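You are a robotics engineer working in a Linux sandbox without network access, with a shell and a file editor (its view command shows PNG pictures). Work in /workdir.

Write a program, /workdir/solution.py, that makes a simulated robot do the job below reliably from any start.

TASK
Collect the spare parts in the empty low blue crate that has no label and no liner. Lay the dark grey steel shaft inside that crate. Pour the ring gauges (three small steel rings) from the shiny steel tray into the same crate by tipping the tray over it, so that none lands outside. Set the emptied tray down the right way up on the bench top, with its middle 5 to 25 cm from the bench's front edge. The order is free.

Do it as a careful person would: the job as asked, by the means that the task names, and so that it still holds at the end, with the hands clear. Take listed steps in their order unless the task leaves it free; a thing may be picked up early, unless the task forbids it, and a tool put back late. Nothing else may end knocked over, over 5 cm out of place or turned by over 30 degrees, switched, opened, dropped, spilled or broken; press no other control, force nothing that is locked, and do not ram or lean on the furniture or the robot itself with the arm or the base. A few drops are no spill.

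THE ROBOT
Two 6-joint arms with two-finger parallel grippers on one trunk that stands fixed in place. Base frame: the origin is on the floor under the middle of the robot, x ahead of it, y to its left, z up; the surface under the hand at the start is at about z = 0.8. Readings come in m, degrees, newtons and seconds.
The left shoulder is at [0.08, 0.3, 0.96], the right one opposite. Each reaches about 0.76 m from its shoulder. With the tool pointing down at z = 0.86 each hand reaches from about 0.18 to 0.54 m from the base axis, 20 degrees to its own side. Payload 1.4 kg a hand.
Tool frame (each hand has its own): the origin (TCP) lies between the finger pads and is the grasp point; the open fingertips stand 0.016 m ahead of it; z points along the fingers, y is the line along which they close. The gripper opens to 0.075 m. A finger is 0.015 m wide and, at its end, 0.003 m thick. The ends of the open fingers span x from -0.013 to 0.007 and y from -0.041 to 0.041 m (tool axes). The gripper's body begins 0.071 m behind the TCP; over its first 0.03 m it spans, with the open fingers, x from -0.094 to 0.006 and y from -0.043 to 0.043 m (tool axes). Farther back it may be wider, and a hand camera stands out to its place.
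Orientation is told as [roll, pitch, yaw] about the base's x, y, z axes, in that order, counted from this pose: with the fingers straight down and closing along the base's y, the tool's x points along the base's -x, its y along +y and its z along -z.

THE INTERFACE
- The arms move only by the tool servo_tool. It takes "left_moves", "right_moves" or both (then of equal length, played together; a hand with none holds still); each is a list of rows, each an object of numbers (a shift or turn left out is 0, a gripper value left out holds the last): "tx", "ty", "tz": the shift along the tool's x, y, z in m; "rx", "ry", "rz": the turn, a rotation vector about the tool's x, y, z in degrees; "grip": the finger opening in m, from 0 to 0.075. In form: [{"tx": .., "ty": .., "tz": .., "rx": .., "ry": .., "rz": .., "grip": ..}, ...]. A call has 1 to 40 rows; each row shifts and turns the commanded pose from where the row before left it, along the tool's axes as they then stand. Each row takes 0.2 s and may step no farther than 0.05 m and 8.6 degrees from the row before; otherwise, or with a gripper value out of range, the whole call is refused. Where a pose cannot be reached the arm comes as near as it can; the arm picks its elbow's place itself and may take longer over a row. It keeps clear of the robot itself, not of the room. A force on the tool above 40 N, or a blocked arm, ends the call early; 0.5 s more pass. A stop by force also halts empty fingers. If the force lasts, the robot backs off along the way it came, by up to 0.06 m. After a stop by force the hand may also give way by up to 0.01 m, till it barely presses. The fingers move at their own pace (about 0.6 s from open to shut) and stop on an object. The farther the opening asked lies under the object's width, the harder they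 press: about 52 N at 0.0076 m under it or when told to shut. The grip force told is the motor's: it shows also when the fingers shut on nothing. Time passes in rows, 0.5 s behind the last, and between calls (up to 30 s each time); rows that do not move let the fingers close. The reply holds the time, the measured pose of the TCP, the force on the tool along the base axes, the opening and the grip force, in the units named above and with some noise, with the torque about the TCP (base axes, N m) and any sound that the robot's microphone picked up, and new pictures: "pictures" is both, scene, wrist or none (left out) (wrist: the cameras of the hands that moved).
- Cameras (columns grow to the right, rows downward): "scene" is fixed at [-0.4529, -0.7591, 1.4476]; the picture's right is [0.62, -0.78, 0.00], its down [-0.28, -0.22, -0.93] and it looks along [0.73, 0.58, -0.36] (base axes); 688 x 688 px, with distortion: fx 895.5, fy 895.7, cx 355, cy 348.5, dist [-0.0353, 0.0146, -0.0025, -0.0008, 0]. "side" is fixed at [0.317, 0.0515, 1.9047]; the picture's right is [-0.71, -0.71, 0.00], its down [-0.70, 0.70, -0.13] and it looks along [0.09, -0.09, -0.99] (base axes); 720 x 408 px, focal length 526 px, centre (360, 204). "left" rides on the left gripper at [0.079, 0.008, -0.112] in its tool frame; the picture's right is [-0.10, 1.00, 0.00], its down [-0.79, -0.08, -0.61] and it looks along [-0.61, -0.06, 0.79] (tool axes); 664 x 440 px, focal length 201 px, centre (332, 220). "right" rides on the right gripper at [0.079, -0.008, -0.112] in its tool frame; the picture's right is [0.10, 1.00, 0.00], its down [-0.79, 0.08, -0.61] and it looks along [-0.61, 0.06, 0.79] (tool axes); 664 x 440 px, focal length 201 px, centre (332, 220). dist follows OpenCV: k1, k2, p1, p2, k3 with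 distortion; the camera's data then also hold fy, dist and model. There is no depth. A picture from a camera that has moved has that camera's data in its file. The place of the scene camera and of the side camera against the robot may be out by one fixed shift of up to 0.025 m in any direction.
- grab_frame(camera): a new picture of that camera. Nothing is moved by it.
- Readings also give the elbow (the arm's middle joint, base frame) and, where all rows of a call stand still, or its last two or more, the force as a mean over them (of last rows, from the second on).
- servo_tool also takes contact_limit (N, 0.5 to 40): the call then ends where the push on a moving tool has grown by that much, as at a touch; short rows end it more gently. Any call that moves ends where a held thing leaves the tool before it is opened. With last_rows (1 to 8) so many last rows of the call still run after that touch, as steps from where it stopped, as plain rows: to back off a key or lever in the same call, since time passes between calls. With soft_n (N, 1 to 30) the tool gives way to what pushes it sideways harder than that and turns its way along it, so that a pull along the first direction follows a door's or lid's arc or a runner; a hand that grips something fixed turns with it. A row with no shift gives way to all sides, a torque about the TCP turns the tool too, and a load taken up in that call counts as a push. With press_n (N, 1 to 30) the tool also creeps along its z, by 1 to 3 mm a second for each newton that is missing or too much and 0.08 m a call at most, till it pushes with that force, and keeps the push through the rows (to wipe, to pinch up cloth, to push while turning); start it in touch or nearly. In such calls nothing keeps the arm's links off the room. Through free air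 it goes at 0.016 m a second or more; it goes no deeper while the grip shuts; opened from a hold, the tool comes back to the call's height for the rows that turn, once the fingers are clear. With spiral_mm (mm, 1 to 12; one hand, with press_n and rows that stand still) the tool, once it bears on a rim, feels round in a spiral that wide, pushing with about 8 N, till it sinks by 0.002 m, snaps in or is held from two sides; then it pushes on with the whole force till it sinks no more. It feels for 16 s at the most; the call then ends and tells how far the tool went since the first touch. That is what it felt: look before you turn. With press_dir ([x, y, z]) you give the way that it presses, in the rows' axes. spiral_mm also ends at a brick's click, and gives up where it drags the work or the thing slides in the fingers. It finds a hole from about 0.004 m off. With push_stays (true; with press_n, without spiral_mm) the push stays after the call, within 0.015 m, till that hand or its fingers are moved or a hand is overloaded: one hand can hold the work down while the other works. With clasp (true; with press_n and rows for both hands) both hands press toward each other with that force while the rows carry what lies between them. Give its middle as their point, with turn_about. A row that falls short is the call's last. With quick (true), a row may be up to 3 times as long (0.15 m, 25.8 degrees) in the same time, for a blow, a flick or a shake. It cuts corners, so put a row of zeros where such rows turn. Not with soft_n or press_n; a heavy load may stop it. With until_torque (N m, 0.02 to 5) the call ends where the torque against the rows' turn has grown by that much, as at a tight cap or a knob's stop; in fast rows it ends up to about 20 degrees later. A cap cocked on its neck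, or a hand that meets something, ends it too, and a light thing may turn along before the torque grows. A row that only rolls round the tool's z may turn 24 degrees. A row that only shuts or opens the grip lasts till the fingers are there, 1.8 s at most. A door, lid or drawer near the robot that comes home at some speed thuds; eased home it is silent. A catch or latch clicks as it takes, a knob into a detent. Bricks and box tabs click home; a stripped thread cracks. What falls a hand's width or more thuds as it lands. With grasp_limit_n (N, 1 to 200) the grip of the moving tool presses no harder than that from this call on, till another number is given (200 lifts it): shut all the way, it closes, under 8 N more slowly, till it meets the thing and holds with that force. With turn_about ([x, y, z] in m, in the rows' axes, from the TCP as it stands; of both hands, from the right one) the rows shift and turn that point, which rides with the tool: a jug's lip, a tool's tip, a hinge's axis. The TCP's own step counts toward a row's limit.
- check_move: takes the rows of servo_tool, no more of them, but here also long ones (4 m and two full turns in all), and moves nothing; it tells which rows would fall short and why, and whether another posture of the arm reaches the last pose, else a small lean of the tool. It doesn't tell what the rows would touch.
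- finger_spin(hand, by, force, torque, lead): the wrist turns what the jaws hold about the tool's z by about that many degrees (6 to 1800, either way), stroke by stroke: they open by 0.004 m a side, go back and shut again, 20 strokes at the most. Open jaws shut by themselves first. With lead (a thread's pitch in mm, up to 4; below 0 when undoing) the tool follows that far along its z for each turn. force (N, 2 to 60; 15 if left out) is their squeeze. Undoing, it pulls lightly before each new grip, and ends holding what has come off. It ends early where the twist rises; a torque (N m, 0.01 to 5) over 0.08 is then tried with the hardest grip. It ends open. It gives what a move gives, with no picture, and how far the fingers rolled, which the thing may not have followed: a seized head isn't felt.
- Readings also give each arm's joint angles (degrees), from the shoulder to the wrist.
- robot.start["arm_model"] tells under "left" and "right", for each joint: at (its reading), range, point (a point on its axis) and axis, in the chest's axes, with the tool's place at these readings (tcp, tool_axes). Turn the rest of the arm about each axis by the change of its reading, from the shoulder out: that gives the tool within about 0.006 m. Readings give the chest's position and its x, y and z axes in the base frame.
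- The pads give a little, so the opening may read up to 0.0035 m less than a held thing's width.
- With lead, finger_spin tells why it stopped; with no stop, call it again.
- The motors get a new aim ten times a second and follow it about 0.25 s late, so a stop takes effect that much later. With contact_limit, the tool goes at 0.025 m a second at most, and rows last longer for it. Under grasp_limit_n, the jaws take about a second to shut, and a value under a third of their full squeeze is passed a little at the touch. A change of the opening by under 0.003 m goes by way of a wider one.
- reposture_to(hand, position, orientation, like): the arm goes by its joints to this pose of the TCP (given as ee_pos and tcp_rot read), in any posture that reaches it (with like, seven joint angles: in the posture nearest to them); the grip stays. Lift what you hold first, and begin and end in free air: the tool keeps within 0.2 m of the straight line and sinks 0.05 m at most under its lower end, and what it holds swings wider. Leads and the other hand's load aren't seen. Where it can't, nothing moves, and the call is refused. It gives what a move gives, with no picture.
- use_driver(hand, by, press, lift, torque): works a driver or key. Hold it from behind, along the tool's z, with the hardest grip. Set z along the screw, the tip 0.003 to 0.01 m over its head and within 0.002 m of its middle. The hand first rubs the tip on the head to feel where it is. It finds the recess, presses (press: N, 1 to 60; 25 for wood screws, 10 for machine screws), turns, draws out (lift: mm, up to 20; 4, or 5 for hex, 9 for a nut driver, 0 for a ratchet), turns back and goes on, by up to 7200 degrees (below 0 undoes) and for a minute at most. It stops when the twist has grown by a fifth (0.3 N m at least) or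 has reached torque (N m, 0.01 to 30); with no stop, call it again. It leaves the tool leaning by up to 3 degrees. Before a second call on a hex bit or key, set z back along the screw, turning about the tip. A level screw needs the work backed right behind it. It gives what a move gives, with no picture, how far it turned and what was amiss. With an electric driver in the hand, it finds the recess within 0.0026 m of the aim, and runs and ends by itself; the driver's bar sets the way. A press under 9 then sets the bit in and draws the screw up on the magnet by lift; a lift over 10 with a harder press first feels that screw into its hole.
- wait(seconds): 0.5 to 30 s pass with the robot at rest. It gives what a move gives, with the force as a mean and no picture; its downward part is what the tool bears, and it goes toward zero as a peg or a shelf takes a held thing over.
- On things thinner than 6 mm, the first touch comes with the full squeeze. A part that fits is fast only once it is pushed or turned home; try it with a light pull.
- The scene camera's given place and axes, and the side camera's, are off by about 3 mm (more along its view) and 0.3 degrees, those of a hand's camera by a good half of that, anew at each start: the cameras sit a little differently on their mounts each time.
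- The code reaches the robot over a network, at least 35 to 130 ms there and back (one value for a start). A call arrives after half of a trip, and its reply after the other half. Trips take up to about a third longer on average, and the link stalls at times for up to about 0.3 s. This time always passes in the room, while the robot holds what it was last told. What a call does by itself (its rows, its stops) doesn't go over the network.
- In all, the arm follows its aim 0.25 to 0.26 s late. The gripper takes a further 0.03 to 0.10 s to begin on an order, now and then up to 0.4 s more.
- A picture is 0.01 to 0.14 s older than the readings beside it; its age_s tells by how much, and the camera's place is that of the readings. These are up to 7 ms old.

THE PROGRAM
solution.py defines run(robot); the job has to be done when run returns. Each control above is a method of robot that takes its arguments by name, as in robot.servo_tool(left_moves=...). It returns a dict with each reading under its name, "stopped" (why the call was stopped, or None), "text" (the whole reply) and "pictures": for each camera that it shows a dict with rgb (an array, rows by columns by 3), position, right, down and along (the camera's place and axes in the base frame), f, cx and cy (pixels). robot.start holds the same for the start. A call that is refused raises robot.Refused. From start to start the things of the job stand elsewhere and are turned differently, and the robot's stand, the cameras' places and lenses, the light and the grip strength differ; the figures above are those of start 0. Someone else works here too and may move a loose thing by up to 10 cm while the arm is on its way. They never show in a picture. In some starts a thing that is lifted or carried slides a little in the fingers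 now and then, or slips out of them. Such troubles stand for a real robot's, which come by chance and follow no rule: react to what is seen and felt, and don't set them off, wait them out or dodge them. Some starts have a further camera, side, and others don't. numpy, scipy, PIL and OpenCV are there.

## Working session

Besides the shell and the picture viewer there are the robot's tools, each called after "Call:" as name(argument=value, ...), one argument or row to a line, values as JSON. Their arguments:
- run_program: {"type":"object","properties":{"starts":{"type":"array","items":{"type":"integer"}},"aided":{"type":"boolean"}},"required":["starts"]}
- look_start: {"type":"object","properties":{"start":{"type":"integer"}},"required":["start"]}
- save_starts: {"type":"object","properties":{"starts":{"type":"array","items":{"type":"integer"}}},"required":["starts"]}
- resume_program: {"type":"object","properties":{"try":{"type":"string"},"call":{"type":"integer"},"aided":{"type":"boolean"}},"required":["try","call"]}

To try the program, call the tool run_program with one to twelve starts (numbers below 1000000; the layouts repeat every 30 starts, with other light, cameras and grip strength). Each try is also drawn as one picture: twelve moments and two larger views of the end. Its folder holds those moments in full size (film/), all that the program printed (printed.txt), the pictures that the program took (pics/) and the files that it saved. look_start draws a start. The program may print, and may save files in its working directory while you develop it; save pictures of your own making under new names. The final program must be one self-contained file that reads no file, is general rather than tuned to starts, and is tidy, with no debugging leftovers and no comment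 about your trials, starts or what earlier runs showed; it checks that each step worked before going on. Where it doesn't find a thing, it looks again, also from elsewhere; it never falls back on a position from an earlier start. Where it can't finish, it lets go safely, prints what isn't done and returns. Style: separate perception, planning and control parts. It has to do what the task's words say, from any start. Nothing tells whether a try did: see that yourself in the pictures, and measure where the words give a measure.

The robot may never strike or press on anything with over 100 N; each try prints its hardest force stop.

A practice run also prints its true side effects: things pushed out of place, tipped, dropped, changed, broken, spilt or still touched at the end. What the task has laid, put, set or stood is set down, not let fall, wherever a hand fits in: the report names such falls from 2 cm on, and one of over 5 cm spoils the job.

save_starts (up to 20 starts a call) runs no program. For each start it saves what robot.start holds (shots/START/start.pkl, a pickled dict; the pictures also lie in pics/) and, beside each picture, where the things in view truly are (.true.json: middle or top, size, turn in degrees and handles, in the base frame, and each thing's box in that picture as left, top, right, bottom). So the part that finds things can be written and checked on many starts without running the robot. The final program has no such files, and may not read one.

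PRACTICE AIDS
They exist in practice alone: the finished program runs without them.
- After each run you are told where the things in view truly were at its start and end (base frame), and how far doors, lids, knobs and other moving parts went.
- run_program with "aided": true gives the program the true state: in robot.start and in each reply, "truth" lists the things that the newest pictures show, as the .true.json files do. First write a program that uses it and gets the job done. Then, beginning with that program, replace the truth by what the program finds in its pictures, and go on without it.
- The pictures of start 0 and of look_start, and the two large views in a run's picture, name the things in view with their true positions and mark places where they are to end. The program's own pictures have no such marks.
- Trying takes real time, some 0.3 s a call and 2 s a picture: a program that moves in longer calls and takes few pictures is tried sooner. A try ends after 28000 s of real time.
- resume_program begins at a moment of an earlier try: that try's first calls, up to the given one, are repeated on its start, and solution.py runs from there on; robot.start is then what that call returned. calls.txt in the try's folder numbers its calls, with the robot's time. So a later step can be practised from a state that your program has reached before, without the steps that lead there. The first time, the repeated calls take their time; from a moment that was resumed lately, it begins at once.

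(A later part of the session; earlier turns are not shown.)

```bash
cd /workdir; cat solution.py | sed -n 1,420p
```

```text
"""Lay the dark shaft in the empty blue crate, pour the ring gauges after it and set the tray down.

The file has four parts: geometry and known sizes, perception (the hand cameras), planning (arm
kinematics, grasps and paths) and control (the hands, and the job's steps with their checks).
Lengths are in metres and angles in degrees; poses are in the robot's base frame.
"""
from collections import Counter
from contextlib import suppress
from dataclasses import dataclass
from functools import partial

import cv2
import numpy as np
from scipy.spatial.transform import Rotation

# ======================================================================================
# Geometry and known sizes
# ======================================================================================

X, Y, Z = np.eye(3)
DOWN = np.diag([-1.0, 1.0, -1.0])      # the tool's axes with the fingers straight down
SIDES = {"left": 1, "right": -1}

BENCH_Z = 0.8
CLUTTER_Z = BENCH_Z + 0.22              # other things on the bench are taken to be this tall
CRATE_RIM, CRATE_INNER, CRATE_FOOT = np.array([[0.302, 0.413], [0.259, 0.372], [0.294, 0.405]])
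CRATE_HEIGHT, CRATE_FLOOR = 0.075, 0.014
TRAY_RIM, TRAY_WALLS = np.array([[0.309, 0.141], [0.297, 0.127]])
TRAY_HEIGHT, TRAY_FLOOR = 0.045, 0.004
SHAFT_LENGTH, SHAFT_RADIUS = 0.25, 0.005
RING_RADIUS, RING_COUNT = 0.016, 3
FINGER_TIP = 0.016                     # how far the fingertips stand ahead of the TCP


class Setback(Exception):
    """A step did not work or cannot be done; the job looks again and goes on from what it then sees."""


def required(finding, complaint):
    if finding is None:
        raise Setback(complaint)
    return finding


def turn(axis, degrees=None):
    """Rotation matrix about a unit axis, or from a rotation vector in degrees."""
    vector = np.asarray(axis, float) * (1.0 if degrees is None else degrees)
    return Rotation.from_rotvec(vector, degrees=True).as_matrix()


def turn_vector(matrix):
    return Rotation.from_matrix(matrix).as_rotvec(degrees=True)


def wrap(degrees, period=360.0):
    return (degrees + period / 2) % period - period / 2


def heading(degrees):
    return np.array([np.cos(np.radians(degrees)), np.sin(np.radians(degrees)), 0.0])


@dataclass(frozen=True)
class Pose:
    """A place p and the axes R (as columns) of a tool, a camera or a thing."""
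    p: np.ndarray
    R: np.ndarray

    @staticmethod
    def flat(x, y, z, yaw):
        return Pose(np.array([x, y, z], float), turn(Z, yaw))

    def __matmul__(self, other):
        return Pose(self.p + self.R @ other.p, self.R @ other.R)

    def inverse(self):
        return Pose(-self.R.T @ self.p, self.R.T)

    def to_world(self, points):
        return np.asarray(points) @ self.R.T + self.p

    def to_local(self, points):
        return (np.asarray(points) - self.p) @ self.R

    def shifted(self, shift):
        return Pose(self.p + shift, self.R)

    def blend(self, other, share):
        return Pose(self.p + share * (other.p - self.p),
                    turn(share * turn_vector(other.R @ self.R.T)) @ self.R)

    def facing_like(self, other):
        """The same pose of a thing whose two ends are alike, turned to point the other pose's way."""
        return self if self.R[:, 0] @ other.R[:, 0] > 0 else self @ Pose.flat(0, 0, 0, 180)

    def near(self, other, distance, angle):
        return (np.linalg.norm(self.p - other.p) < distance
                and np.linalg.norm(turn_vector(self.R.T @ other.R)) < angle)

    @property
    def yaw(self):
        return np.degrees(np.arctan2(self.R[1, 0], self.R[0, 0]))


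def tool_pose(reply, side):
    """The pose of a hand's TCP as the motors read it."""
    angles = Rotation.from_euler("xyz", reply[side + "_tcp_rot"], degrees=True)
    return Pose(np.array(reply[side + "_ee_pos"], float), angles.as_matrix() @ DOWN)


def tool_roll(side, joints):
    """How far the tool is rolled back about its z against the wrist."""
    return SIDES[side] * np.asarray(joints)[..., -1]


def bias_pose(bias, roll):
    """Where a hand truly is in its read frame.

    The bias, a rotation vector and a shift, comes from the arm: it does not roll with the tool.
    """
    spin = turn(Z, roll)
    return Pose(spin @ bias[3:], turn(spin @ bias[:3]))


def box_corners(xs, ys, zs):
    return np.array([[x, y, z] for x in xs for y in ys for z in zs], float)


def outside_by(points, size):
    """How far points lie outside a rectangle round the origin, seen from above; negative inside."""
    beyond = abs(points[..., :2]) - np.asarray(size) / 2
    return np.linalg.norm(np.maximum(beyond, 0), axis=-1) + np.minimum(beyond.max(-1), 0)


def outline(size, corner, step=0.01):
    """Points along the straight parts of a rounded rectangle, and their outward normals."""
    points, normals = [], []
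    for axis in (0, 1):
        half = size[1 - axis] / 2 - corner
        for sign in (1, -1):
            normal = sign * np.eye(3)[axis]
            for along in np.linspace(-half, half, int(2 * half / step) + 1):
                points.append(normal * size[axis] / 2 + along * np.eye(3)[1 - axis])
                normals.append(normal)
    return np.array(points), np.array(normals)


# ======================================================================================
# Perception
# ======================================================================================

LOOSE, FIXED = [0.1, 0.1, 20.0], [0.003, 0.003, 0.3]      # spreads of a thing's x, y and yaw
NEW_BIAS = [4.0] * 3 + [0.004] * 3                          # spreads of a hand's bias: not yet measured,
OLD_BIAS = [1.5] * 3 + [0.006] * 3                          # measured in another posture,
FRESH_BIAS = [0.5] * 3 + [0.002] * 3                        # and measured in this one
WIDE_SEARCH, NARROW_SEARCH = (36, 24, 14, 8, 4, 3), (14, 8, 4, 3)
UNSEEN = -1000.0                                            # the pixel place of a point behind the camera


def ramp(value, low, high):
    return np.clip((value - low) / (high - low), 0, 1).astype(np.float32)


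class View:
    """A hand camera's picture as colour maps.

    The hand truly lies a little off its reading: bias holds that, and spread how far it may be out.
    """

    def __init__(self, reply, side, bias, spread):
        picture = reply["pictures"][side]
        self.side, self.bias, self.spread = side, bias, spread
        self.read, self.roll = tool_pose(reply, side), tool_roll(side, reply[side + "_joint angles"])
        axes = np.column_stack([picture[k] for k in ("right", "down", "along")])
        camera = Pose(np.array(picture["position"], float), Rotation.from_matrix(axes).as_matrix())
        self.mount = self.read.inverse() @ camera
        self.focal, self.centre = picture["f"], np.array([picture["cx"], picture["cy"]]) - 0.5
        self.rgb = picture["rgb"]
        red, green, blue = cv2.split(cv2.GaussianBlur(self.rgb.astype(np.float32), (0, 0), 0.7))
        self.maps = {
            "blue": ramp((blue - np.maximum(red, 0.8 * green)) / (blue + 15), 0.10, 0.45),
            "green": ramp((green - np.maximum(red, 0.75 * blue)) / (green + 15), 0.06, 0.20),
            "pale": (red + 10) / (green + 10),
            "grey": ramp((red + 10) / (green + 10), 0.55, 0.95),
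            "white": np.minimum(np.minimum(red, green), blue) / 255,
            "shade": np.log(green + 15),
            "free": self._free_of_gripper(reply[side + "_opening"]),
        }

    def _free_of_gripper(self, opening):
        half = opening / 2
        parts = [box_corners((-0.094, 0.006), (-0.043, 0.043), (-0.071, -0.085)),
                 box_corners((-0.07, -0.015), (-0.03, 0.03), (-0.085, -0.15))]
        for sign in (1, -1):
            parts.append(np.vstack([
                box_corners((-0.013, 0.007), (sign * half, sign * (half + 0.003)), (FINGER_TIP,)),
                box_corners((-0.06, 0.008), (sign * half, sign * (half + 0.025)), (-0.06, -0.08))]))
        mask = np.ones(self.rgb.shape[:2], np.uint8)
        for part in parts:
            pixels = self._pixels(self.mount.to_local(part)).round().astype(np.int32)
            cv2.fillConvexPoly(mask, cv2.convexHull(pixels), 0)
        return cv2.erode(mask, np.ones((7, 7), np.uint8), borderValue=0).astype(np.float32)

    def _pixels(self, local):
        depth = local[..., 2:]
        pixels = local[..., :2] / np.maximum(depth, 0.01) * self.focal + self.centre
        return np.where(depth > 0.01, pixels, UNSEEN)

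    def correct(self, bias):
        self.bias, self.spread = bias, FRESH_BIAS

    def tool(self, bias=None):
        return self.read @ bias_pose(self.bias if bias is None else bias, self.roll)

    def camera(self, bias=None):
        return self.tool(bias) @ self.mount

    def project(self, points, bias=None):
        return self._pixels(self.camera(bias).to_local(points))

    def covered_by(self, points):
        """The pixels that the convex body round the points covers."""
        pixels = self.project(points)
        pixels = pixels[(pixels != UNSEEN).all(1)].round().astype(np.int32)
        mask = np.zeros(self.rgb.shape[:2], np.uint8)
        if len(pixels) > 2:
            cv2.fillConvexPoly(mask, cv2.convexHull(pixels), 1)
        return mask > 0

    def ignore(self, points):
        """Leave out what a body in the foreground hides."""
        self.maps["free"] *= 1 - cv2.dilate(self.covered_by(points).astype(np.uint8), np.ones((9, 9), np.uint8))

    def at_pixels(self, name, pixels):
        grid = np.ascontiguousarray(pixels, np.float32).reshape(len(pixels), -1, 2)
        return cv2.remap(self.maps[name], grid, None, cv2.INTER_LINEAR).reshape(pixels.shape[:-1])

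    def sample(self, name, points):
        return self.at_pixels(name, self.project(points))


class Plan:
    """A top view grid over part of the bench; rows run along x and columns along y."""

    def __init__(self, low, high, step):
        self.step = step
        axes = [np.arange(low[k], high[k], step) for k in (0, 1)]
        self.xy = np.stack(np.meshgrid(*axes, indexing="ij"), -1)

    def points(self, z):
        return np.dstack([self.xy, np.full(self.xy.shape[:2], z)])

    def draw(self, view, name, z):
        return view.sample(name, self.points(z))

    def stencil(self, size, yaw, radius):
        """A turned rectangle of ones in the middle of a square that reaches out to the radius."""
        count = int(radius / self.step) + 1
        ticks = np.arange(-count, count + 1) * self.step
        local = np.stack(np.meshgrid(ticks, ticks, indexing="ij"), -1) @ turn(Z, yaw)[:2, :2]
        return ramp((np.asarray(size) / 2 - abs(local)).min(-1), -self.step / 2, self.step / 2)

    def peak(self, score):
        index = np.unravel_index(np.argmax(score), score.shape)
        return score[index], self.xy[index]


def mean_under(image, stencil):
    return cv2.filter2D(image, -1, stencil / stencil.sum(), borderType=cv2.BORDER_CONSTANT)


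@dataclass
class Edges:
    """Model edges in a thing's frame, across which a colour map falls toward the normal."""
    points: np.ndarray
    normals: np.ndarray
    colour: str
    contrast: float
    reach: float = np.inf              # an edge that has look-alikes is sought only this near


def crate_edges(eye):
    def facing(points, normals):
        return ((eye - points) * normals).sum(1)

    rim, rim_out = outline(CRATE_RIM, 0.035)
    foot, foot_out = outline(CRATE_FOOT, 0.035)
    inner, inner_out = outline(CRATE_INNER, 0.015)
    far, near = facing(rim, rim_out) < 0.018, facing(rim, rim_out) > 0.04
    low, behind = facing(foot, foot_out) > 0.022, facing(inner, inner_out) < 0
    return [Edges(rim[far] + CRATE_HEIGHT * Z, rim_out[far], "blue", 0.4),
            Edges(foot[low] + 0.009 * Z, foot_out[low], "blue", 0.4),
            Edges(rim[near] + CRATE_HEIGHT * Z, rim_out[near], "shade", 0.2, 8),
            Edges(inner[behind] + CRATE_HEIGHT * Z, -inner_out[behind], "shade", 0.2, 8)]


def tray_edges(_eye):
    rim, outward = outline(TRAY_RIM, 0.02, 0.007)
    return [Edges(rim + TRAY_HEIGHT * Z, outward, "white", 0.2)]


def match_edges(view, bias, pose, edges, reach):
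    """Find each model edge point in the picture, within reach pixels across the edge."""
    points, normals = pose.to_world(edges.points), edges.normals @ pose.R.T
    pixels = view.project(points, bias)
    tangent = view.project(points + 0.002 * np.cross(normals, pose.R[:, 2]), bias) - pixels
    tangent /= np.linalg.norm(tangent, axis=1, keepdims=True) + 1e-9
    across = tangent[:, ::-1] * [1, -1]
    outward = view.project(points + 0.002 * normals, bias) - pixels
    across *= np.sign((across * outward).sum(1, keepdims=True))
    offsets = np.arange(-reach - 1.5, reach + 1.6, 0.5)
    line = pixels[:, None] + offsets[:, None] * across[:, None]
    profile = np.mean([view.at_pixels(edges.colour, line + k * tangent[:, None]) for k in (-1.5, 0, 1.5)], 0)
    free = view.at_pixels("free", line) > 0.99
    fall = (profile[:, :-6] - profile[:, 6:]) * free[:, :-6] * free[:, 6:] / edges.contrast
    offsets = offsets[3:-3]
    best = np.argmax(np.tanh(fall / 2) * (1 - 0.4 * (offsets / reach) ** 2), axis=1)
    strength = np.clip(fall[np.arange(len(best)), best], 0, 1)
    seen = free[:, free.shape[1] // 2]
    return edges.points[seen], (pixels + offsets[best, None] * across)[seen], across[seen], strength[seen]


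@dataclass
class Fit:
    """A fitted pose with the views' biases, how many edge points were in view, and how many agree."""
    pose: Pose
    biases: np.ndarray
    seen: int
    agreeing: int

    @property
    def share(self):
        return self.agreeing / max(self.seen, 30)


def best_fit(fits):
    return max(fits, key=lambda fit: fit.agreeing - 2 * (fit.seen - fit.agreeing))


def fit_thing(views, model, guess, spread, reaches):
    """Fit a thing that stands on the bench, and the views' biases, to the edges in the views.

    The spread says how far the guess may be out; reaches are the distances in pixels within which
    the edges are sought, round by round.
    """
    start = np.concatenate([[*guess.p[:2], guess.yaw]] + [view.bias for view in views])
    spreads = np.concatenate([spread] + [view.spread for view in views])

    def unpack(state):
        values = start + state * spreads
        return Pose.flat(values[0], values[1], BENCH_Z, values[2]), values[3:].reshape(-1, 6)

    def misses(state):
        pose, biases = unpack(state)
        return np.concatenate([((views[k].project(pose.to_world(points), biases[k]) - found) * across).sum(1)
                               for k, points, found, across, _ in matches])

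    state = np.zeros(len(start))
    for reach in reaches:
        pose, biases = unpack(state)
        matches = [(k, *match_edges(view, biases[k], pose, edges, reach)) for k, view in enumerate(views)
                   for edges in model(pose.to_local(view.camera(biases[k]).p))
                   if len(edges.points) and reach <= edges.reach]
        strength = np.concatenate([match[-1] for match in matches])
        for scale in (reach, reach / 2, reach / 4):
            miss = misses(state)
            slopes = np.column_stack([(misses(state + 1e-3 * unit) - miss) / 1e-3 for unit in np.eye(len(state))])
            weight = (strength / 3 / (1 + (miss / scale) ** 2)) ** 2
            state = state - np.linalg.solve(slopes.T * weight @ slopes + np.eye(len(state)),
                                            slopes.T @ (weight * miss) + state)
    return Fit(*unpack(state), len(strength), int(((abs(misses(state)) < 2) & (strength > 0.4)).sum()))


def best_guesses(plan, score_at, yaws, count):
    """The best few distinct poses under a score map that depends on the yaw."""
    peaks = sorted(((*plan.peak(score_at(yaw)), yaw) for yaw in yaws), key=lambda peak: -peak[0])
    guesses = []
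    for _, place, yaw in peaks:
        if all(np.linalg.norm(place - g.p[:2]) > 0.04 or abs(wrap(yaw - g.yaw, 180)) > 20 for g in guesses):
            guesses.append(Pose.flat(*place, BENCH_Z, yaw))
    return guesses[:count]


def crate_is_bare(views, fit):
    """True if the fitted crate's floor and outer walls are blue all over: no liner and no label."""
    floor = box_corners(np.linspace(-0.1, 0.1, 12), np.linspace(-0.15, 0.15, 16), (CRATE_FLOOR,))
    wall, outward = outline(CRATE_FOOT, 0.03)
    for view, bias in zip(views, fit.biases):
        eye = fit.pose.to_local(view.camera(bias).p)
        facing = wall[((eye - wall) * outward).sum(1) > 0.08]
        for points, least in ((floor, 0.75), (facing + 0.04 * Z, 0.85)):
            pixels = view.project(fit.pose.to_world(points), bias)
            if len(points) and (seen := view.at_pixels("free", pixels) > 0.5).sum() > 10:
                if (view.at_pixels("blue", pixels)[seen] > 0.3).mean() < least:
                    return False
    return True


def crate_fits(views):
    """Fits of the crate to the large blue patches within reach, the likeliest patch first."""
    plan = Plan((0.05, -0.7), (0.95, 0.7), 0.01)
    blue = np.zeros(plan.xy.shape[:2], np.float32)
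    for view in views:
        levels = (BENCH_Z, BENCH_Z + CRATE_HEIGHT)
        known = np.min([plan.draw(view, "free", z) for z in levels], 0)
        blue += known * (2 * np.min([plan.draw(view, "blue", z) for z in levels], 0) - 1)
    within_reach = (abs(plan.xy[..., 1]) < 0.35) & (plan.xy[..., 0] < 0.7)

    def score_at(yaw):
        inside, around = (plan.stencil(CRATE_RIM + grow, yaw, 0.33) for grow in (0, 0.1))
        return (mean_under(blue, inside) - mean_under(blue, around - inside)) * within_reach

    nudges = [Pose.flat(x, y, 0, 0) for x, y in ((0, 0), (0.03, 0), (-0.03, 0), (0, 0.03), (0, -0.03))]
    for guess in best_guesses(plan, score_at, range(-90, 90, 6), 4):
        yield best_fit(fit_thing(views, crate_edges, guess @ nudge, LOOSE, WIDE_SEARCH) for nudge in nudges)


def find_crate(views):
    """The bare low blue crate, or None. As its size is known, it also corrects the views' biases."""
    for fit in crate_fits(views):
```

```bash
cd /workdir; cat solution.py | sed -n 420,900p
```

```text
    for fit in crate_fits(views):
        if fit.share > 0.7 and crate_is_bare(views, fit):
            for view, bias in zip(views, fit.biases):
                view.correct(bias)
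            return fit.pose
    return None


def correct_by_crate(view, crate):
    """Correct the view's bias, if the crate shows where it is believed to be."""
    fit = best_fit(fit_thing([view], crate_edges, crate, FIXED, WIDE_SEARCH[skip:]) for skip in range(4))
    change = fit.biases[0] - view.bias
    if fit.share > 0.7 and np.linalg.norm(change[:3]) < 4.5 and np.linalg.norm(change[3:]) < 0.02:
        view.correct(fit.biases[0])


def refind_crate(view, crate):
    """The crate, where it was or elsewhere, in a view whose bias is known; or None."""
    fit = best_fit([fit_thing([view], crate_edges, crate, LOOSE, NARROW_SEARCH), next(crate_fits([view]))])
    return fit.pose.facing_like(crate) if fit.share > 0.6 else None


def find_tray(view, edge, expected=None):
    """The tray, upright on the bench, by its bright rim round bare steel; or None."""
    middle = 0.25 * SIDES[view.side]
    plan = Plan((0.1, middle - 0.6), (0.85, middle + 0.6), 0.006)
    z = BENCH_Z + TRAY_HEIGHT
    free = plan.draw(view, "free", z)
    bright = (plan.draw(view, "white", z) - 0.45) * free
    steel = (1 - 2 * np.maximum(plan.draw(view, "green", z), plan.draw(view, "blue", z))) * free

    def score_at(yaw):
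        inside, rim, around = (plan.stencil(TRAY_RIM + grow, yaw, 0.2) for grow in (-0.022, 0.002, 0.04))
        return (2 * mean_under(bright, rim - inside) + 0.5 * mean_under(steel, inside)
                - mean_under(np.maximum(bright, 0), around - rim) - 0.3 * mean_under(steel, around - rim)
                - (edge.depth(plan.xy) < 0))

    known = [] if expected is None else [expected]
    slides = [Pose.flat(slide, 0, 0, 0) for slide in np.linspace(-0.1, 0.1, 15)]
    for guess in best_guesses(plan, score_at, range(-90, 90, 4), 3):
        best = best_fit(fit_thing([view], tray_edges, start @ slide, LOOSE, NARROW_SEARCH)
                        for start in (guess, *known) for slide in slides)
        if best.share > 0.8 and edge.depth(best.pose.p) > 0.02:
            if view.spread is not FRESH_BIAS:
                view.correct(best.biases[0])
            return best.pose
    return None


@dataclass
class BenchEdge:
    """The bench's front edge: a level unit vector into the bench, and the edge's place along it."""
    inward: np.ndarray
    offset: float

    def depth(self, points):
        return np.asarray(points)[..., :2] @ self.inward[:2] - self.offset


def find_bench_edge(views):
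    """The straight line at which the green mat begins, or None."""
    offsets, along = np.arange(0.15, 0.55, 0.004), np.arange(-0.8, 0.55, 0.01)
    best = (0.1, None)
    for angle in np.arange(-20, 20.1, 1.0):
        points = offsets[:, None, None] * heading(angle) + along[:, None] * heading(angle + 90) + BENCH_Z * Z
        rise = 0
        for view in views:
            green, free = view.sample("green", points), view.sample("free", points)
            rise = rise + ((green[4:] - green[:-4]) * free[4:] * free[:-4]).mean(1)
        rise = np.convolve(rise, np.ones(3) / 3, "same")
        if rise.max() > best[0]:
            best = (rise.max(), BenchEdge(heading(angle), offsets[np.argmax(rise) + 2]))
    return best[1]


class Clutter:
    """Where on the bench there is something other than bare mat, the crate and the tray."""

    def __init__(self, views, edge, crate, tray):
        self.plan = Plan((0.1, -0.95), (1.0, 0.95), 0.005)
        bare, seen = np.zeros((2, *self.plan.xy.shape[:2]), bool)
        for view in views:
            hidden = view.maps["free"] < 0.5
            for pose, size, height in ((crate, CRATE_RIM, CRATE_HEIGHT), (tray, TRAY_RIM, TRAY_HEIGHT)):
                if pose is not None:
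                    around = outline(size + 0.012, 0, 0.02)[0]
                    hidden |= view.covered_by(pose.to_world(np.vstack([around, around + height * Z])))
            view.maps["open"] = (~hidden).astype(np.float32)
            seen |= self.plan.draw(view, "open", BENCH_Z) > 0.5
            green, pale = self.plan.draw(view, "green", BENCH_Z) > 0.5, self.plan.draw(view, "pale", BENCH_Z)
            if green.any():
                bare |= green & (pale < np.median(pale[green]) + 0.13)
        taken = (seen & ~bare & (edge.depth(self.plan.xy) > 0.015)).astype(np.uint8)
        self.gaps = {}
        for bulky, cells in ((False, 3), (True, 8)):
            kept = cv2.morphologyEx(taken, cv2.MORPH_OPEN, np.ones((cells, cells), np.uint8))
            self.gaps[bulky] = cv2.distanceTransform(1 - kept, cv2.DIST_L2, 5) * self.plan.step

    def distance(self, points, bulky=True):
        """The level distance to the nearest bulky thing, or else to the nearest thing of any size."""
        index = np.round((points[..., :2] - self.plan.xy[0, 0]) / self.plan.step).astype(int)
        index = np.clip(index, 0, np.array(self.plan.xy.shape[:2]) - 1)
        return self.gaps[bulky][index[..., 0], index[..., 1]]


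def find_shaft(view, z, allowed, expected=None):
    """A lone grey bar of the shaft's size, level at height z, on mat or crate; or None.

    allowed tells for points on the bench whether the shaft is sought there.
    """
    middle = 0.175 * SIDES[view.side]
    plan = Plan((0.15, middle - 0.525), (0.8, middle + 0.525), 0.003)
    grey, free = plan.draw(view, "grey", z), plan.draw(view, "free", z) * allowed(plan.xy)
    grey = cv2.blur(grey, (2, 2))

    def score_at(yaw):
        across = heading(yaw + 90)[1::-1] * 0.014 / plan.step
        flanks = [cv2.warpAffine(np.maximum(grey, 1 - free), np.c_[np.eye(2), sign * across], grey.shape[::-1])
                  for sign in (1, -1)]
        ridge = np.maximum(grey * free - np.maximum(*flanks), 0)
        return mean_under(ridge, plan.stencil((0.14, 0.004), yaw, 0.072))

    for guess in best_guesses(plan, score_at, range(-90, 90, 4), 3):
        shaft = trace_shaft(view, Pose(np.r_[guess.p[:2], z], guess.R), allowed, expected)
        if shaft is not None:
            return shaft
    return None


def trace_shaft(view, line, allowed, expected):
    """Follow a grey bar along a guessed line and place the shaft's middle on it; or None."""
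    along, across = np.arange(-0.3, 0.3, 0.002), np.arange(-0.024, 0.0241, 0.001)
    grid = box_corners(along, across, (0,)).reshape(len(along), len(across), 3)
    for width in (8, 5, 3):
        points = line.to_world(grid)
        grey, free = view.sample("grey", points), view.sample("free", points) * allowed(points)
        core = cv2.blur(grey * free, (7, 3))
        flank = cv2.blur(np.maximum(grey, 1 - free), (3, 3))
        middle = np.arange(len(across) // 2 - width, len(across) // 2 + width + 1)
        ridge = core[:, middle] - np.maximum(flank[:, middle - 14], flank[:, middle + 14])
        bar = ridge.max(1) > 0.3
        if bar.sum() < 30:
            return None
        weight = np.maximum(ridge[bar] - 0.7 * ridge[bar].max(1, keepdims=True), 0)
        offset, keep = weight @ across[middle] / weight.sum(1), np.ones(bar.sum())
        for _ in range(5):
            slope, shift = np.polyfit(along[bar], offset, 1, w=keep)
            keep = 1 / (1 + ((offset - slope * along[bar] - shift) / 0.002) ** 2)
        line = line @ Pose.flat(0, shift, 0, np.degrees(slope))
    core = cv2.blur(np.maximum(grey, 1 - free), (7, 1))[:, len(across) // 2]
    bare = (core < 0.6) & (core - grey[:, [10, -11]].mean(1) < 0.12)
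    count = int(SHAFT_LENGTH / 0.002)
    score = np.convolve(bar * 1.0 - bare, np.ones(count), "same")
    if score.max() < 0.35 * count:
        return None
    likely = along[score > score.max() - 2]
    wanted = likely.mean() if expected is None or np.ptp(likely) < 0.02 else line.to_local(expected.p)[0]
    return line @ Pose.flat(np.clip(wanted, likely.min(), likely.max()), 0, 0, 0)


def rings_in_crate(views, crate, shaft):
    """The number of grey discs on the crate's blue floor."""
    plan = Plan(-CRATE_INNER / 2, CRATE_INNER / 2, 0.002)
    points = crate.to_world(plan.points(CRATE_FLOOR + 0.008))
    clear = True if shaft is None else outside_by(shaft.to_local(points), (SHAFT_LENGTH + 0.02, 0.018)) > 0
    greys = [ramp(view.sample("pale", points), 0.75, 0.95) * view.sample("free", points) for view in views]
    ticks = np.arange(-8, 9) * plan.step
    disc = (np.hypot(*np.meshgrid(ticks, ticks)) < RING_RADIUS - 0.001).astype(np.float32)
    for count in range(RING_COUNT):
        score, place = plan.peak(np.max([mean_under(grey * clear, disc) for grey in greys], 0))
        if score < 0.26:
            return count
        clear = clear & (np.linalg.norm(plan.xy - place, axis=-1) > RING_RADIUS + 0.005)
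    return RING_COUNT


def ring_in_tray(view, tray):
    """True if the tray's smooth floor shows a spot that is darker than its surroundings every way."""
    fit = fit_thing([view], tray_edges, tray, LOOSE, NARROW_SEARCH)
    if fit.share < 0.8:
        return False
    plan, bias = Plan(-TRAY_RIM / 2, TRAY_RIM / 2, 0.002), fit.biases[0]
    floor, eye = plan.points(TRAY_FLOOR), fit.pose.to_local(view.camera(bias).p)
    pixels = view.project(fit.pose.to_world(floor), bias)
    sight = floor + (eye - floor) * (TRAY_HEIGHT - TRAY_FLOOR) / (eye[2] - TRAY_FLOOR)
    seen = ((view.at_pixels("free", pixels) > 0.99) & (outside_by(sight, TRAY_WALLS) < -0.004)
            & (outside_by(floor, TRAY_WALLS) < -RING_RADIUS))
    shade = view.at_pixels("shade", pixels)
    dark = np.min([cv2.morphologyEx(shade, cv2.MORPH_BLACKHAT, line.astype(np.uint8))
                   for line in (np.ones((1, 9)), np.ones((9, 1)), np.eye(7), np.eye(7)[::-1])], 0)
    return cv2.blur(dark * seen, (5, 5)).max() > 0.075


def turn_in_hand(view, held):
    """How far the tray has turned about the fingers' closing axis from its pose held in the tool.

    At the right angle, the edges of the wall opposite the fingers run straight along the model's.
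    """
    along, up = np.arange(-0.12, 0.14, 0.004), np.arange(-0.008, 0.06, 0.001)
    wall = box_corners(along, (-np.sign(held.inverse().p[1]) * TRAY_WALLS[1] / 2,), up).reshape(len(along), -1, 3)

    def alignment(angle):
        points = (view.tool() @ Pose(np.zeros(3), turn(Y, angle)) @ held).to_world(wall)
        free = view.sample("free", points) > 0.99
        slope = np.tanh(8 * np.diff(view.sample("shade", points))) * free[:, 1:] * free[:, :-1]
        return (slope.sum(0) ** 2).sum() / max((slope ** 2).sum(), 1) / np.sqrt(free.mean() + 0.1)

    return max(np.arange(-30.0, 31), key=alignment)


def first(findings):
    return next((finding for finding in findings if finding is not None), None)


def side_of(pose):
    return "left" if pose.p[1] > 0 else "right"


class Scene:
    """What one look round has shown of the bench; further views fill in what is still missing."""

    def __init__(self):
        self.views = []
        self.crate = self.edge = self.clutter = self.tray = self.shaft = None
        self.rings, self.tray_loaded = 0, False        # how many rings show in the crate, and if any in the tray

    def add(self, left, right):
        """Take in a view of each hand, if the two show the crate and the bench's edge."""
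        crate = find_crate([left, right])
        edge = crate and (self.edge or find_bench_edge([left, right]))
        if edge is None:
            return
        self.crate, self.edge = crate, edge
        self.views += [left, right]
        self.tray = self.tray or first(find_tray(view, edge) for view in (right, left))
        self.clutter = Clutter(self.views, edge, crate, self.tray)
        self.shaft = self.shaft or first(self.shaft_in(view) for view in (left, right))
        self.rings = rings_in_crate(self.views, crate, self.shaft)
        if self.tray and not self.tray_loaded:
            self.tray_loaded = ring_in_tray(left if side_of(self.tray) == "left" else right, self.tray)

    def shaft_in(self, view, expected=None):
        grounds = ((CRATE_FLOOR, self.in_crate), (0.0, self.on_mat))
        return first(find_shaft(view, BENCH_Z + ground + SHAFT_RADIUS, allowed, expected)
                     for ground, allowed in grounds)

    def _from_crate(self, points):
        return (points[..., :2] - self.crate.p[:2]) @ self.crate.R[:2, :2]

    def in_crate(self, points, slack=0.0):
        return outside_by(self._from_crate(points), CRATE_INNER) < slack

    def on_mat(self, points):
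        return ((self.edge.depth(points) > 0.004) & (outside_by(self._from_crate(points), CRATE_RIM) > -0.015)
                & (self.clutter.distance(points) > 0))

    def crate_gap(self, points, hollow):
        local = self.crate.to_local(points)
        gap = np.maximum(outside_by(local, CRATE_RIM), local[..., 2] - CRATE_HEIGHT)
        return np.maximum(gap, -outside_by(local, CRATE_INNER)) if hollow else gap

    def clutter_gap(self, points):
        return np.maximum(self.clutter.distance(points), points[..., 2] - CLUTTER_Z)


# ======================================================================================
# Planning
# ======================================================================================

JOINT_LIMITS = np.array([[-148, 173], [-88, 118], [2, 175], [-88, 88], [2, 178], [-118, 118.0]])
UPPER_ARM, FOREARM, WRIST_LINK, SHOULDER_OUT, ELBOW_OFFSET = 0.264, 0.2522, 0.074, 0.02, 13.76
WRIST_IN_TOOL = np.array([-0.0437, 0.0, -0.1664])
SHAFT_OPENING, WALL_OPENING = 0.036, 0.04
SHAFT_POINTS = box_corners(np.linspace(-SHAFT_LENGTH / 2, SHAFT_LENGTH / 2, 17), (0,), (0,))
TRAY_POINTS = np.vstack([outline(size, 0, 0.018)[0] + share * TRAY_HEIGHT * Z
                         for size, share in ((TRAY_RIM, 1), (TRAY_WALLS, 0.5), (TRAY_WALLS, 0))])
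SAFE_TILTS, POURING_TILTS = (45, 60, 72), (84, 94, 102, 108, 114, 120, 125)    # rings leave past upright
VIEWPOINTS = ((0.32, 0.21, 1.05, 16, 0), (0.44, 0.15, 1.0, 8, 0), (0.31, 0.38, 1.05, 16, -12))   # x, y, z, lean, yaw
TRAY_SAG = 10.0                        # how far the wrist gives under the tray with the tool level


def arm_base(side):
    return np.array([0.06, 0.3 * SIDES[side], 0.96])


def arm_joints(side, p, R):
    """Inverse kinematics for one pose or many: the joint angles, and the reach that is left."""
    sign = SIDES[side]
    wrist = p + R @ WRIST_IN_TOOL - arm_base(side)
    swing = np.arctan2(wrist[..., 1], wrist[..., 0])
    outward = np.stack([np.cos(swing), np.sin(swing), 0 * swing], -1)
    lateral = np.cross(Z, outward)
    x, z = R[..., 0], R[..., 2]
    dip = (np.arctan2((z * outward).sum(-1), z[..., 2]) + 0.4 * np.pi) % (2 * np.pi) - 0.4 * np.pi
    x_unrolled = np.cos(dip)[..., None] * outward - np.sin(dip)[..., None] * Z
    roll = np.arctan2((x * np.cross(z, x_unrolled)).sum(-1), (x * x_unrolled).sum(-1))
    out = np.hypot(wrist[..., 0], wrist[..., 1]) - SHOULDER_OUT - WRIST_LINK * np.sin(dip)
    up = wrist[..., 2] - WRIST_LINK * np.cos(dip)
    span = np.hypot(out, up)
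    bend = np.arccos(np.clip((span ** 2 - UPPER_ARM ** 2 - FOREARM ** 2) / (2 * UPPER_ARM * FOREARM), -1, 1))
    shoulder = np.arctan2(out, up) - np.arctan2(FOREARM * np.sin(bend), UPPER_ARM + FOREARM * np.cos(bend))
    elbow = bend + np.radians(ELBOW_OFFSET)
    sideways = np.pi / 2 + sign * np.arcsin(np.clip((z * lateral).sum(-1), -1, 1))
    joints = np.stack([-sign * swing, shoulder, elbow, dip - shoulder - elbow, sideways, -sign * roll], -1)
    return np.degrees(joints), UPPER_ARM + FOREARM - span


def arm_pose(side, joints):
    """Forward kinematics."""
    sign = SIDES[side]
    swing, shoulder, elbow, wrist, sideways, roll = joints
    plane = turn(Z, -sign * swing)
    links = ((UPPER_ARM, shoulder), (FOREARM, shoulder + elbow - ELBOW_OFFSET),
             (WRIST_LINK, shoulder + elbow + wrist))
    place = SHOULDER_OUT * X + sum(length * turn(Y, angle) @ Z for length, angle in links)
    axes = plane @ turn(Y, links[2][1]) @ turn(X, -sign * (sideways - 90)) @ turn(Z, -sign * roll)
    return Pose(arm_base(side) + plane @ place - axes @ WRIST_IN_TOOL, axes)


def biased_joints(side, bias, p, R):
    """Inverse kinematics of true poses: the joint readings at which a hand with this bias comes there."""
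    joints, reach = arm_joints(side, p, R)
    for _ in range(2):
        spin = turn(np.multiply.outer(tool_roll(side, joints), Z))
        wrist = R @ spin @ turn(-bias[:3])
        joints, reach = arm_joints(side, p - wrist @ bias[3:], wrist @ np.swapaxes(spin, -1, -2))
    return joints, reach


def hand_points(opening):
    """Points on the outside of the fingers, the gripper's body, its camera and the wrist."""
    parts = []
    for share in np.linspace(0, 1, 6):
        half = opening / 2 + 0.003 + 0.019 * share
        parts.append(box_corners(np.linspace(-0.013 - 0.081 * share ** 1.5, 0.007, 4), (-half, half),
                                 (FINGER_TIP - 0.087 * share,)))
    parts.append(box_corners(np.linspace(-0.094, 0.006, 6), np.linspace(-0.045, 0.045, 5), (-0.071, -0.1)))
    parts.append(box_corners((0.03, 0.06, 0.08, 0.1), (-0.025, 0, 0.025), (-0.1, -0.135)))
    parts.append(box_corners((-0.08, -0.008), (-0.035, 0.035), (-0.13, -0.16, -0.19, -0.22, -0.26)))
    return np.vstack(parts)


def motor_points(side, p, R):
    """Points round the motor that stands out from the wrist and does not roll with the tool."""
    joints = arm_joints(side, p, R)[0]
    angles = np.stack([-SIDES[side] * joints[..., 0], joints[..., 1:4].sum(-1)], -1)
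    motor = box_corners((-0.06, -0.105), (-0.03, 0.03), (-0.03, 0.03))
    return riding(p + R @ WRIST_IN_TOOL, Rotation.from_euler("ZY", angles, degrees=True).as_matrix(), motor)


def stacked(poses):
    return np.array([pose.p for pose in poses]), np.array([pose.R for pose in poses])


def riding(p, R, points):
    return np.einsum("...ij,kj->...ki", R, points) + p[..., None, :]


def loaded_points(held, points):
    """Points on the shut hand and on the thing that it holds."""
    return np.vstack([hand_points(0.005), held.to_world(points)])


class Planner:
    """Plans true poses of one hand."""

    def __init__(self, side, bias, scene):
        self.side, self.bias, self.scene = side, bias, scene

    def joints(self, p, R):
        return biased_joints(self.side, self.bias, p, R)

    def strain(self, p, R, sag=0.0):
        """Zero for poses well within reach, and growing beyond. sag is the wrist's under a level load."""
        joints, reach = self.joints(p, R)
        joints[..., 3] -= sag * np.hypot(R[..., 0, 2], R[..., 1, 2])
        spare = np.minimum(joints - JOINT_LIMITS[:, 0], JOINT_LIMITS[:, 1] - joints).min(-1)
        return np.maximum(0.012 - reach, 0) + 0.004 * np.maximum(3 - spare, 0)

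    def crowding(self, p, R, points, margin, hollow=False):
        """How far points that ride on the tool come within the margin of the crate or the clutter."""
        if self.scene is None:
            return np.zeros(len(p))
        world = riding(p, R, points)
        near_crate = margin - self.scene.crate_gap(world, hollow).min(-1)
        near_clutter = 0.03 - self.scene.clutter_gap(np.hstack([world, motor_points(self.side, p, R)])).min(-1)
        return np.maximum(near_crate, 0) + 0.5 * np.maximum(near_clutter, 0)

    def eased(self, pose, points, margin, sag=0.0, back=0.35, inward=None):
        """The nearest pose, drawn in toward the arm's base or raised, that is in reach and clear."""
        inward = (arm_base(self.side) - pose.p) * [1, 1, 0] if inward is None else inward
        draw, rise, _ = box_corners(np.arange(0, back + 1e-6, 0.01), np.arange(0, 0.26, 0.01), (0,)).T
        p = pose.p + draw[:, None] * inward / np.linalg.norm(inward) + rise[:, None] * Z
        R = np.broadcast_to(pose.R, (len(p), 3, 3))
        strain, crowding = self.strain(p, R, sag), self.crowding(p, R, points, margin)
        best = np.argmin(np.hypot(draw, rise) + 60 * strain + 15 * crowding)
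        if strain[best] > 0.015 or crowding[best] > margin:
            raise Setback(f"there is no free way for the {self.side} hand")
        return Pose(p[best], pose.R)

    def route(self, start, goal, points, margin, sag=0.0):
        """Waypoints from near the start to the goal, each eased; the tool rolls the way that the wrist can."""
        ends = [self.joints(pose.p, pose.R)[0] for pose in (start, goal)]
        count = int(max(np.linalg.norm(goal.p - start.p) / 0.06, abs(ends[1] - ends[0])[3:].max() / 20)) + 1
        path = []
        for share in np.arange(1, count) / count:
            joints = ends[0] + share * (ends[1] - ends[0])
            axes = arm_pose(self.side, joints).R @ bias_pose(self.bias, tool_roll(self.side, joints)).R
            path.append(self.eased(Pose(start.p + share * (goal.p - start.p), axes), points, margin, sag))
        return path + [goal]

    def cheapest(self, poses, costs, points, margin, above):
        """The index and cost of the best of the poses, which must be in reach a little above as well."""
        p, R = stacked(poses)
        strain = self.strain(p, R) + 0.2 * self.strain(p + above * Z, R)
        total = costs + 6000 * strain + 3000 * self.crowding(p, R, points, margin, hollow=True)
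        total[self.strain(p, R) > 0.008] = np.inf
        return int(np.argmin(total)), total.min()

    def survey_pose(self, viewpoint):
        """A tool pose from which the hand's camera overlooks the bench."""
        (x, y, z, lean, yaw), sign = viewpoint, SIDES[self.side]
        pose = Pose(np.array([x, y * sign, z]), turn(Z, yaw * sign) @ turn(Y, -lean) @ DOWN)
        return self.eased(pose, hand_points(0.0), 0.04)

    def waiting_pose(self):
        """A tool pose that keeps the crate in view and leaves the room over it to the other arm."""
        x, y, *rest = VIEWPOINTS[0]
        return self.survey_pose((x, max(y, SIDES[self.side] * self.scene.crate.p[1] + 0.27), *rest))

    # ---- the shaft

    def shaft_grasp(self, shaft):
        """The tool's pose on the shaft's middle, with the fingertips down on the surface; or None."""
        tips = box_corners((-0.013, 0.007), (-0.008, 0.008), (FINGER_TIP,))
        poses, costs = [], []
        for flip in (0, 180):
            for lean in range(-20, 31, 10):
                for roll in range(-30, 31, 5):
                    axes = shaft.R @ turn(Z, flip) @ turn(X, roll) @ turn(Y, -lean) @ DOWN
                    lowest = ((tips - [-0.003, 0, 0]) @ axes.T)[:, 2].min()
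                    depth = (lowest + SHAFT_RADIUS) / axes[2, 2]
                    poses.append(Pose(shaft.p - axes @ [-0.003, 0, depth], axes))
                    costs.append(0.6 * abs(lean) + abs(roll) + 0.05 * abs(wrap(shaft.yaw + flip)))
        best, cost = self.cheapest(poses, np.array(costs), hand_points(SHAFT_OPENING), 0.012, 0.09)
        return poses[best] if np.isfinite(cost) else None

    def shaft_place(self, held, start):
        """The tool's pose for laying the shaft along the crate's near side; held is the shaft in the tool."""
        crate, poses, costs = self.scene.crate, [], []
        level = held.inverse()
        for x in np.linspace(-0.06, 0.06, 7):
            for y in (-0.02, 0, 0.02):
                for yaw in (-100, -90, -80, 80, 90, 100):
                    for roll in range(-40, 41, 10):
                        shaft = crate @ Pose(np.array([x, y, CRATE_FLOOR + SHAFT_RADIUS]), turn(Z, yaw) @ turn(X, roll))
                        poses.append(shaft @ level)
                        slant = np.degrees(np.arcsin(abs(poses[-1].R[2, 1])))
                        costs.append(300 * shaft.p[0] + 200 * abs(y) + slant + 0.3 * abs(abs(yaw) - 90))
        points = np.vstack([hand_points(SHAFT_OPENING), held.to_world(SHAFT_POINTS)])
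        rolls = self.joints(*stacked([start, *poses]))[0][:, 5]
        costs = np.array(costs) + 0.1 * abs(rolls[1:] - rolls[0])
        best, cost = self.cheapest(poses, costs, points, 0.025, 0.09)
        return poses[best] if np.isfinite(cost) else None

    # ---- the tray

    def tray_grasp(self, tray):
        """The tray's pose with its far end along x, and the tool's pose on one of its long walls; or None.

        The tool leans back toward the robot as far as the reach allows: the wrist then has that
        much more travel left for tipping.
        """
        options, costs = [], []
        for flip in (0, 180):
            turned = tray @ Pose.flat(0, 0, 0, flip)
            for wall in (-1, 1):
                for along in (-0.03, -0.045):
                    for lean in range(-16, 21, 2):
                        axes = turn(Y, -lean) @ DOWN
                        tips = box_corners((-0.013, 0.007), (0,), (FINGER_TIP,)) @ axes.T
```

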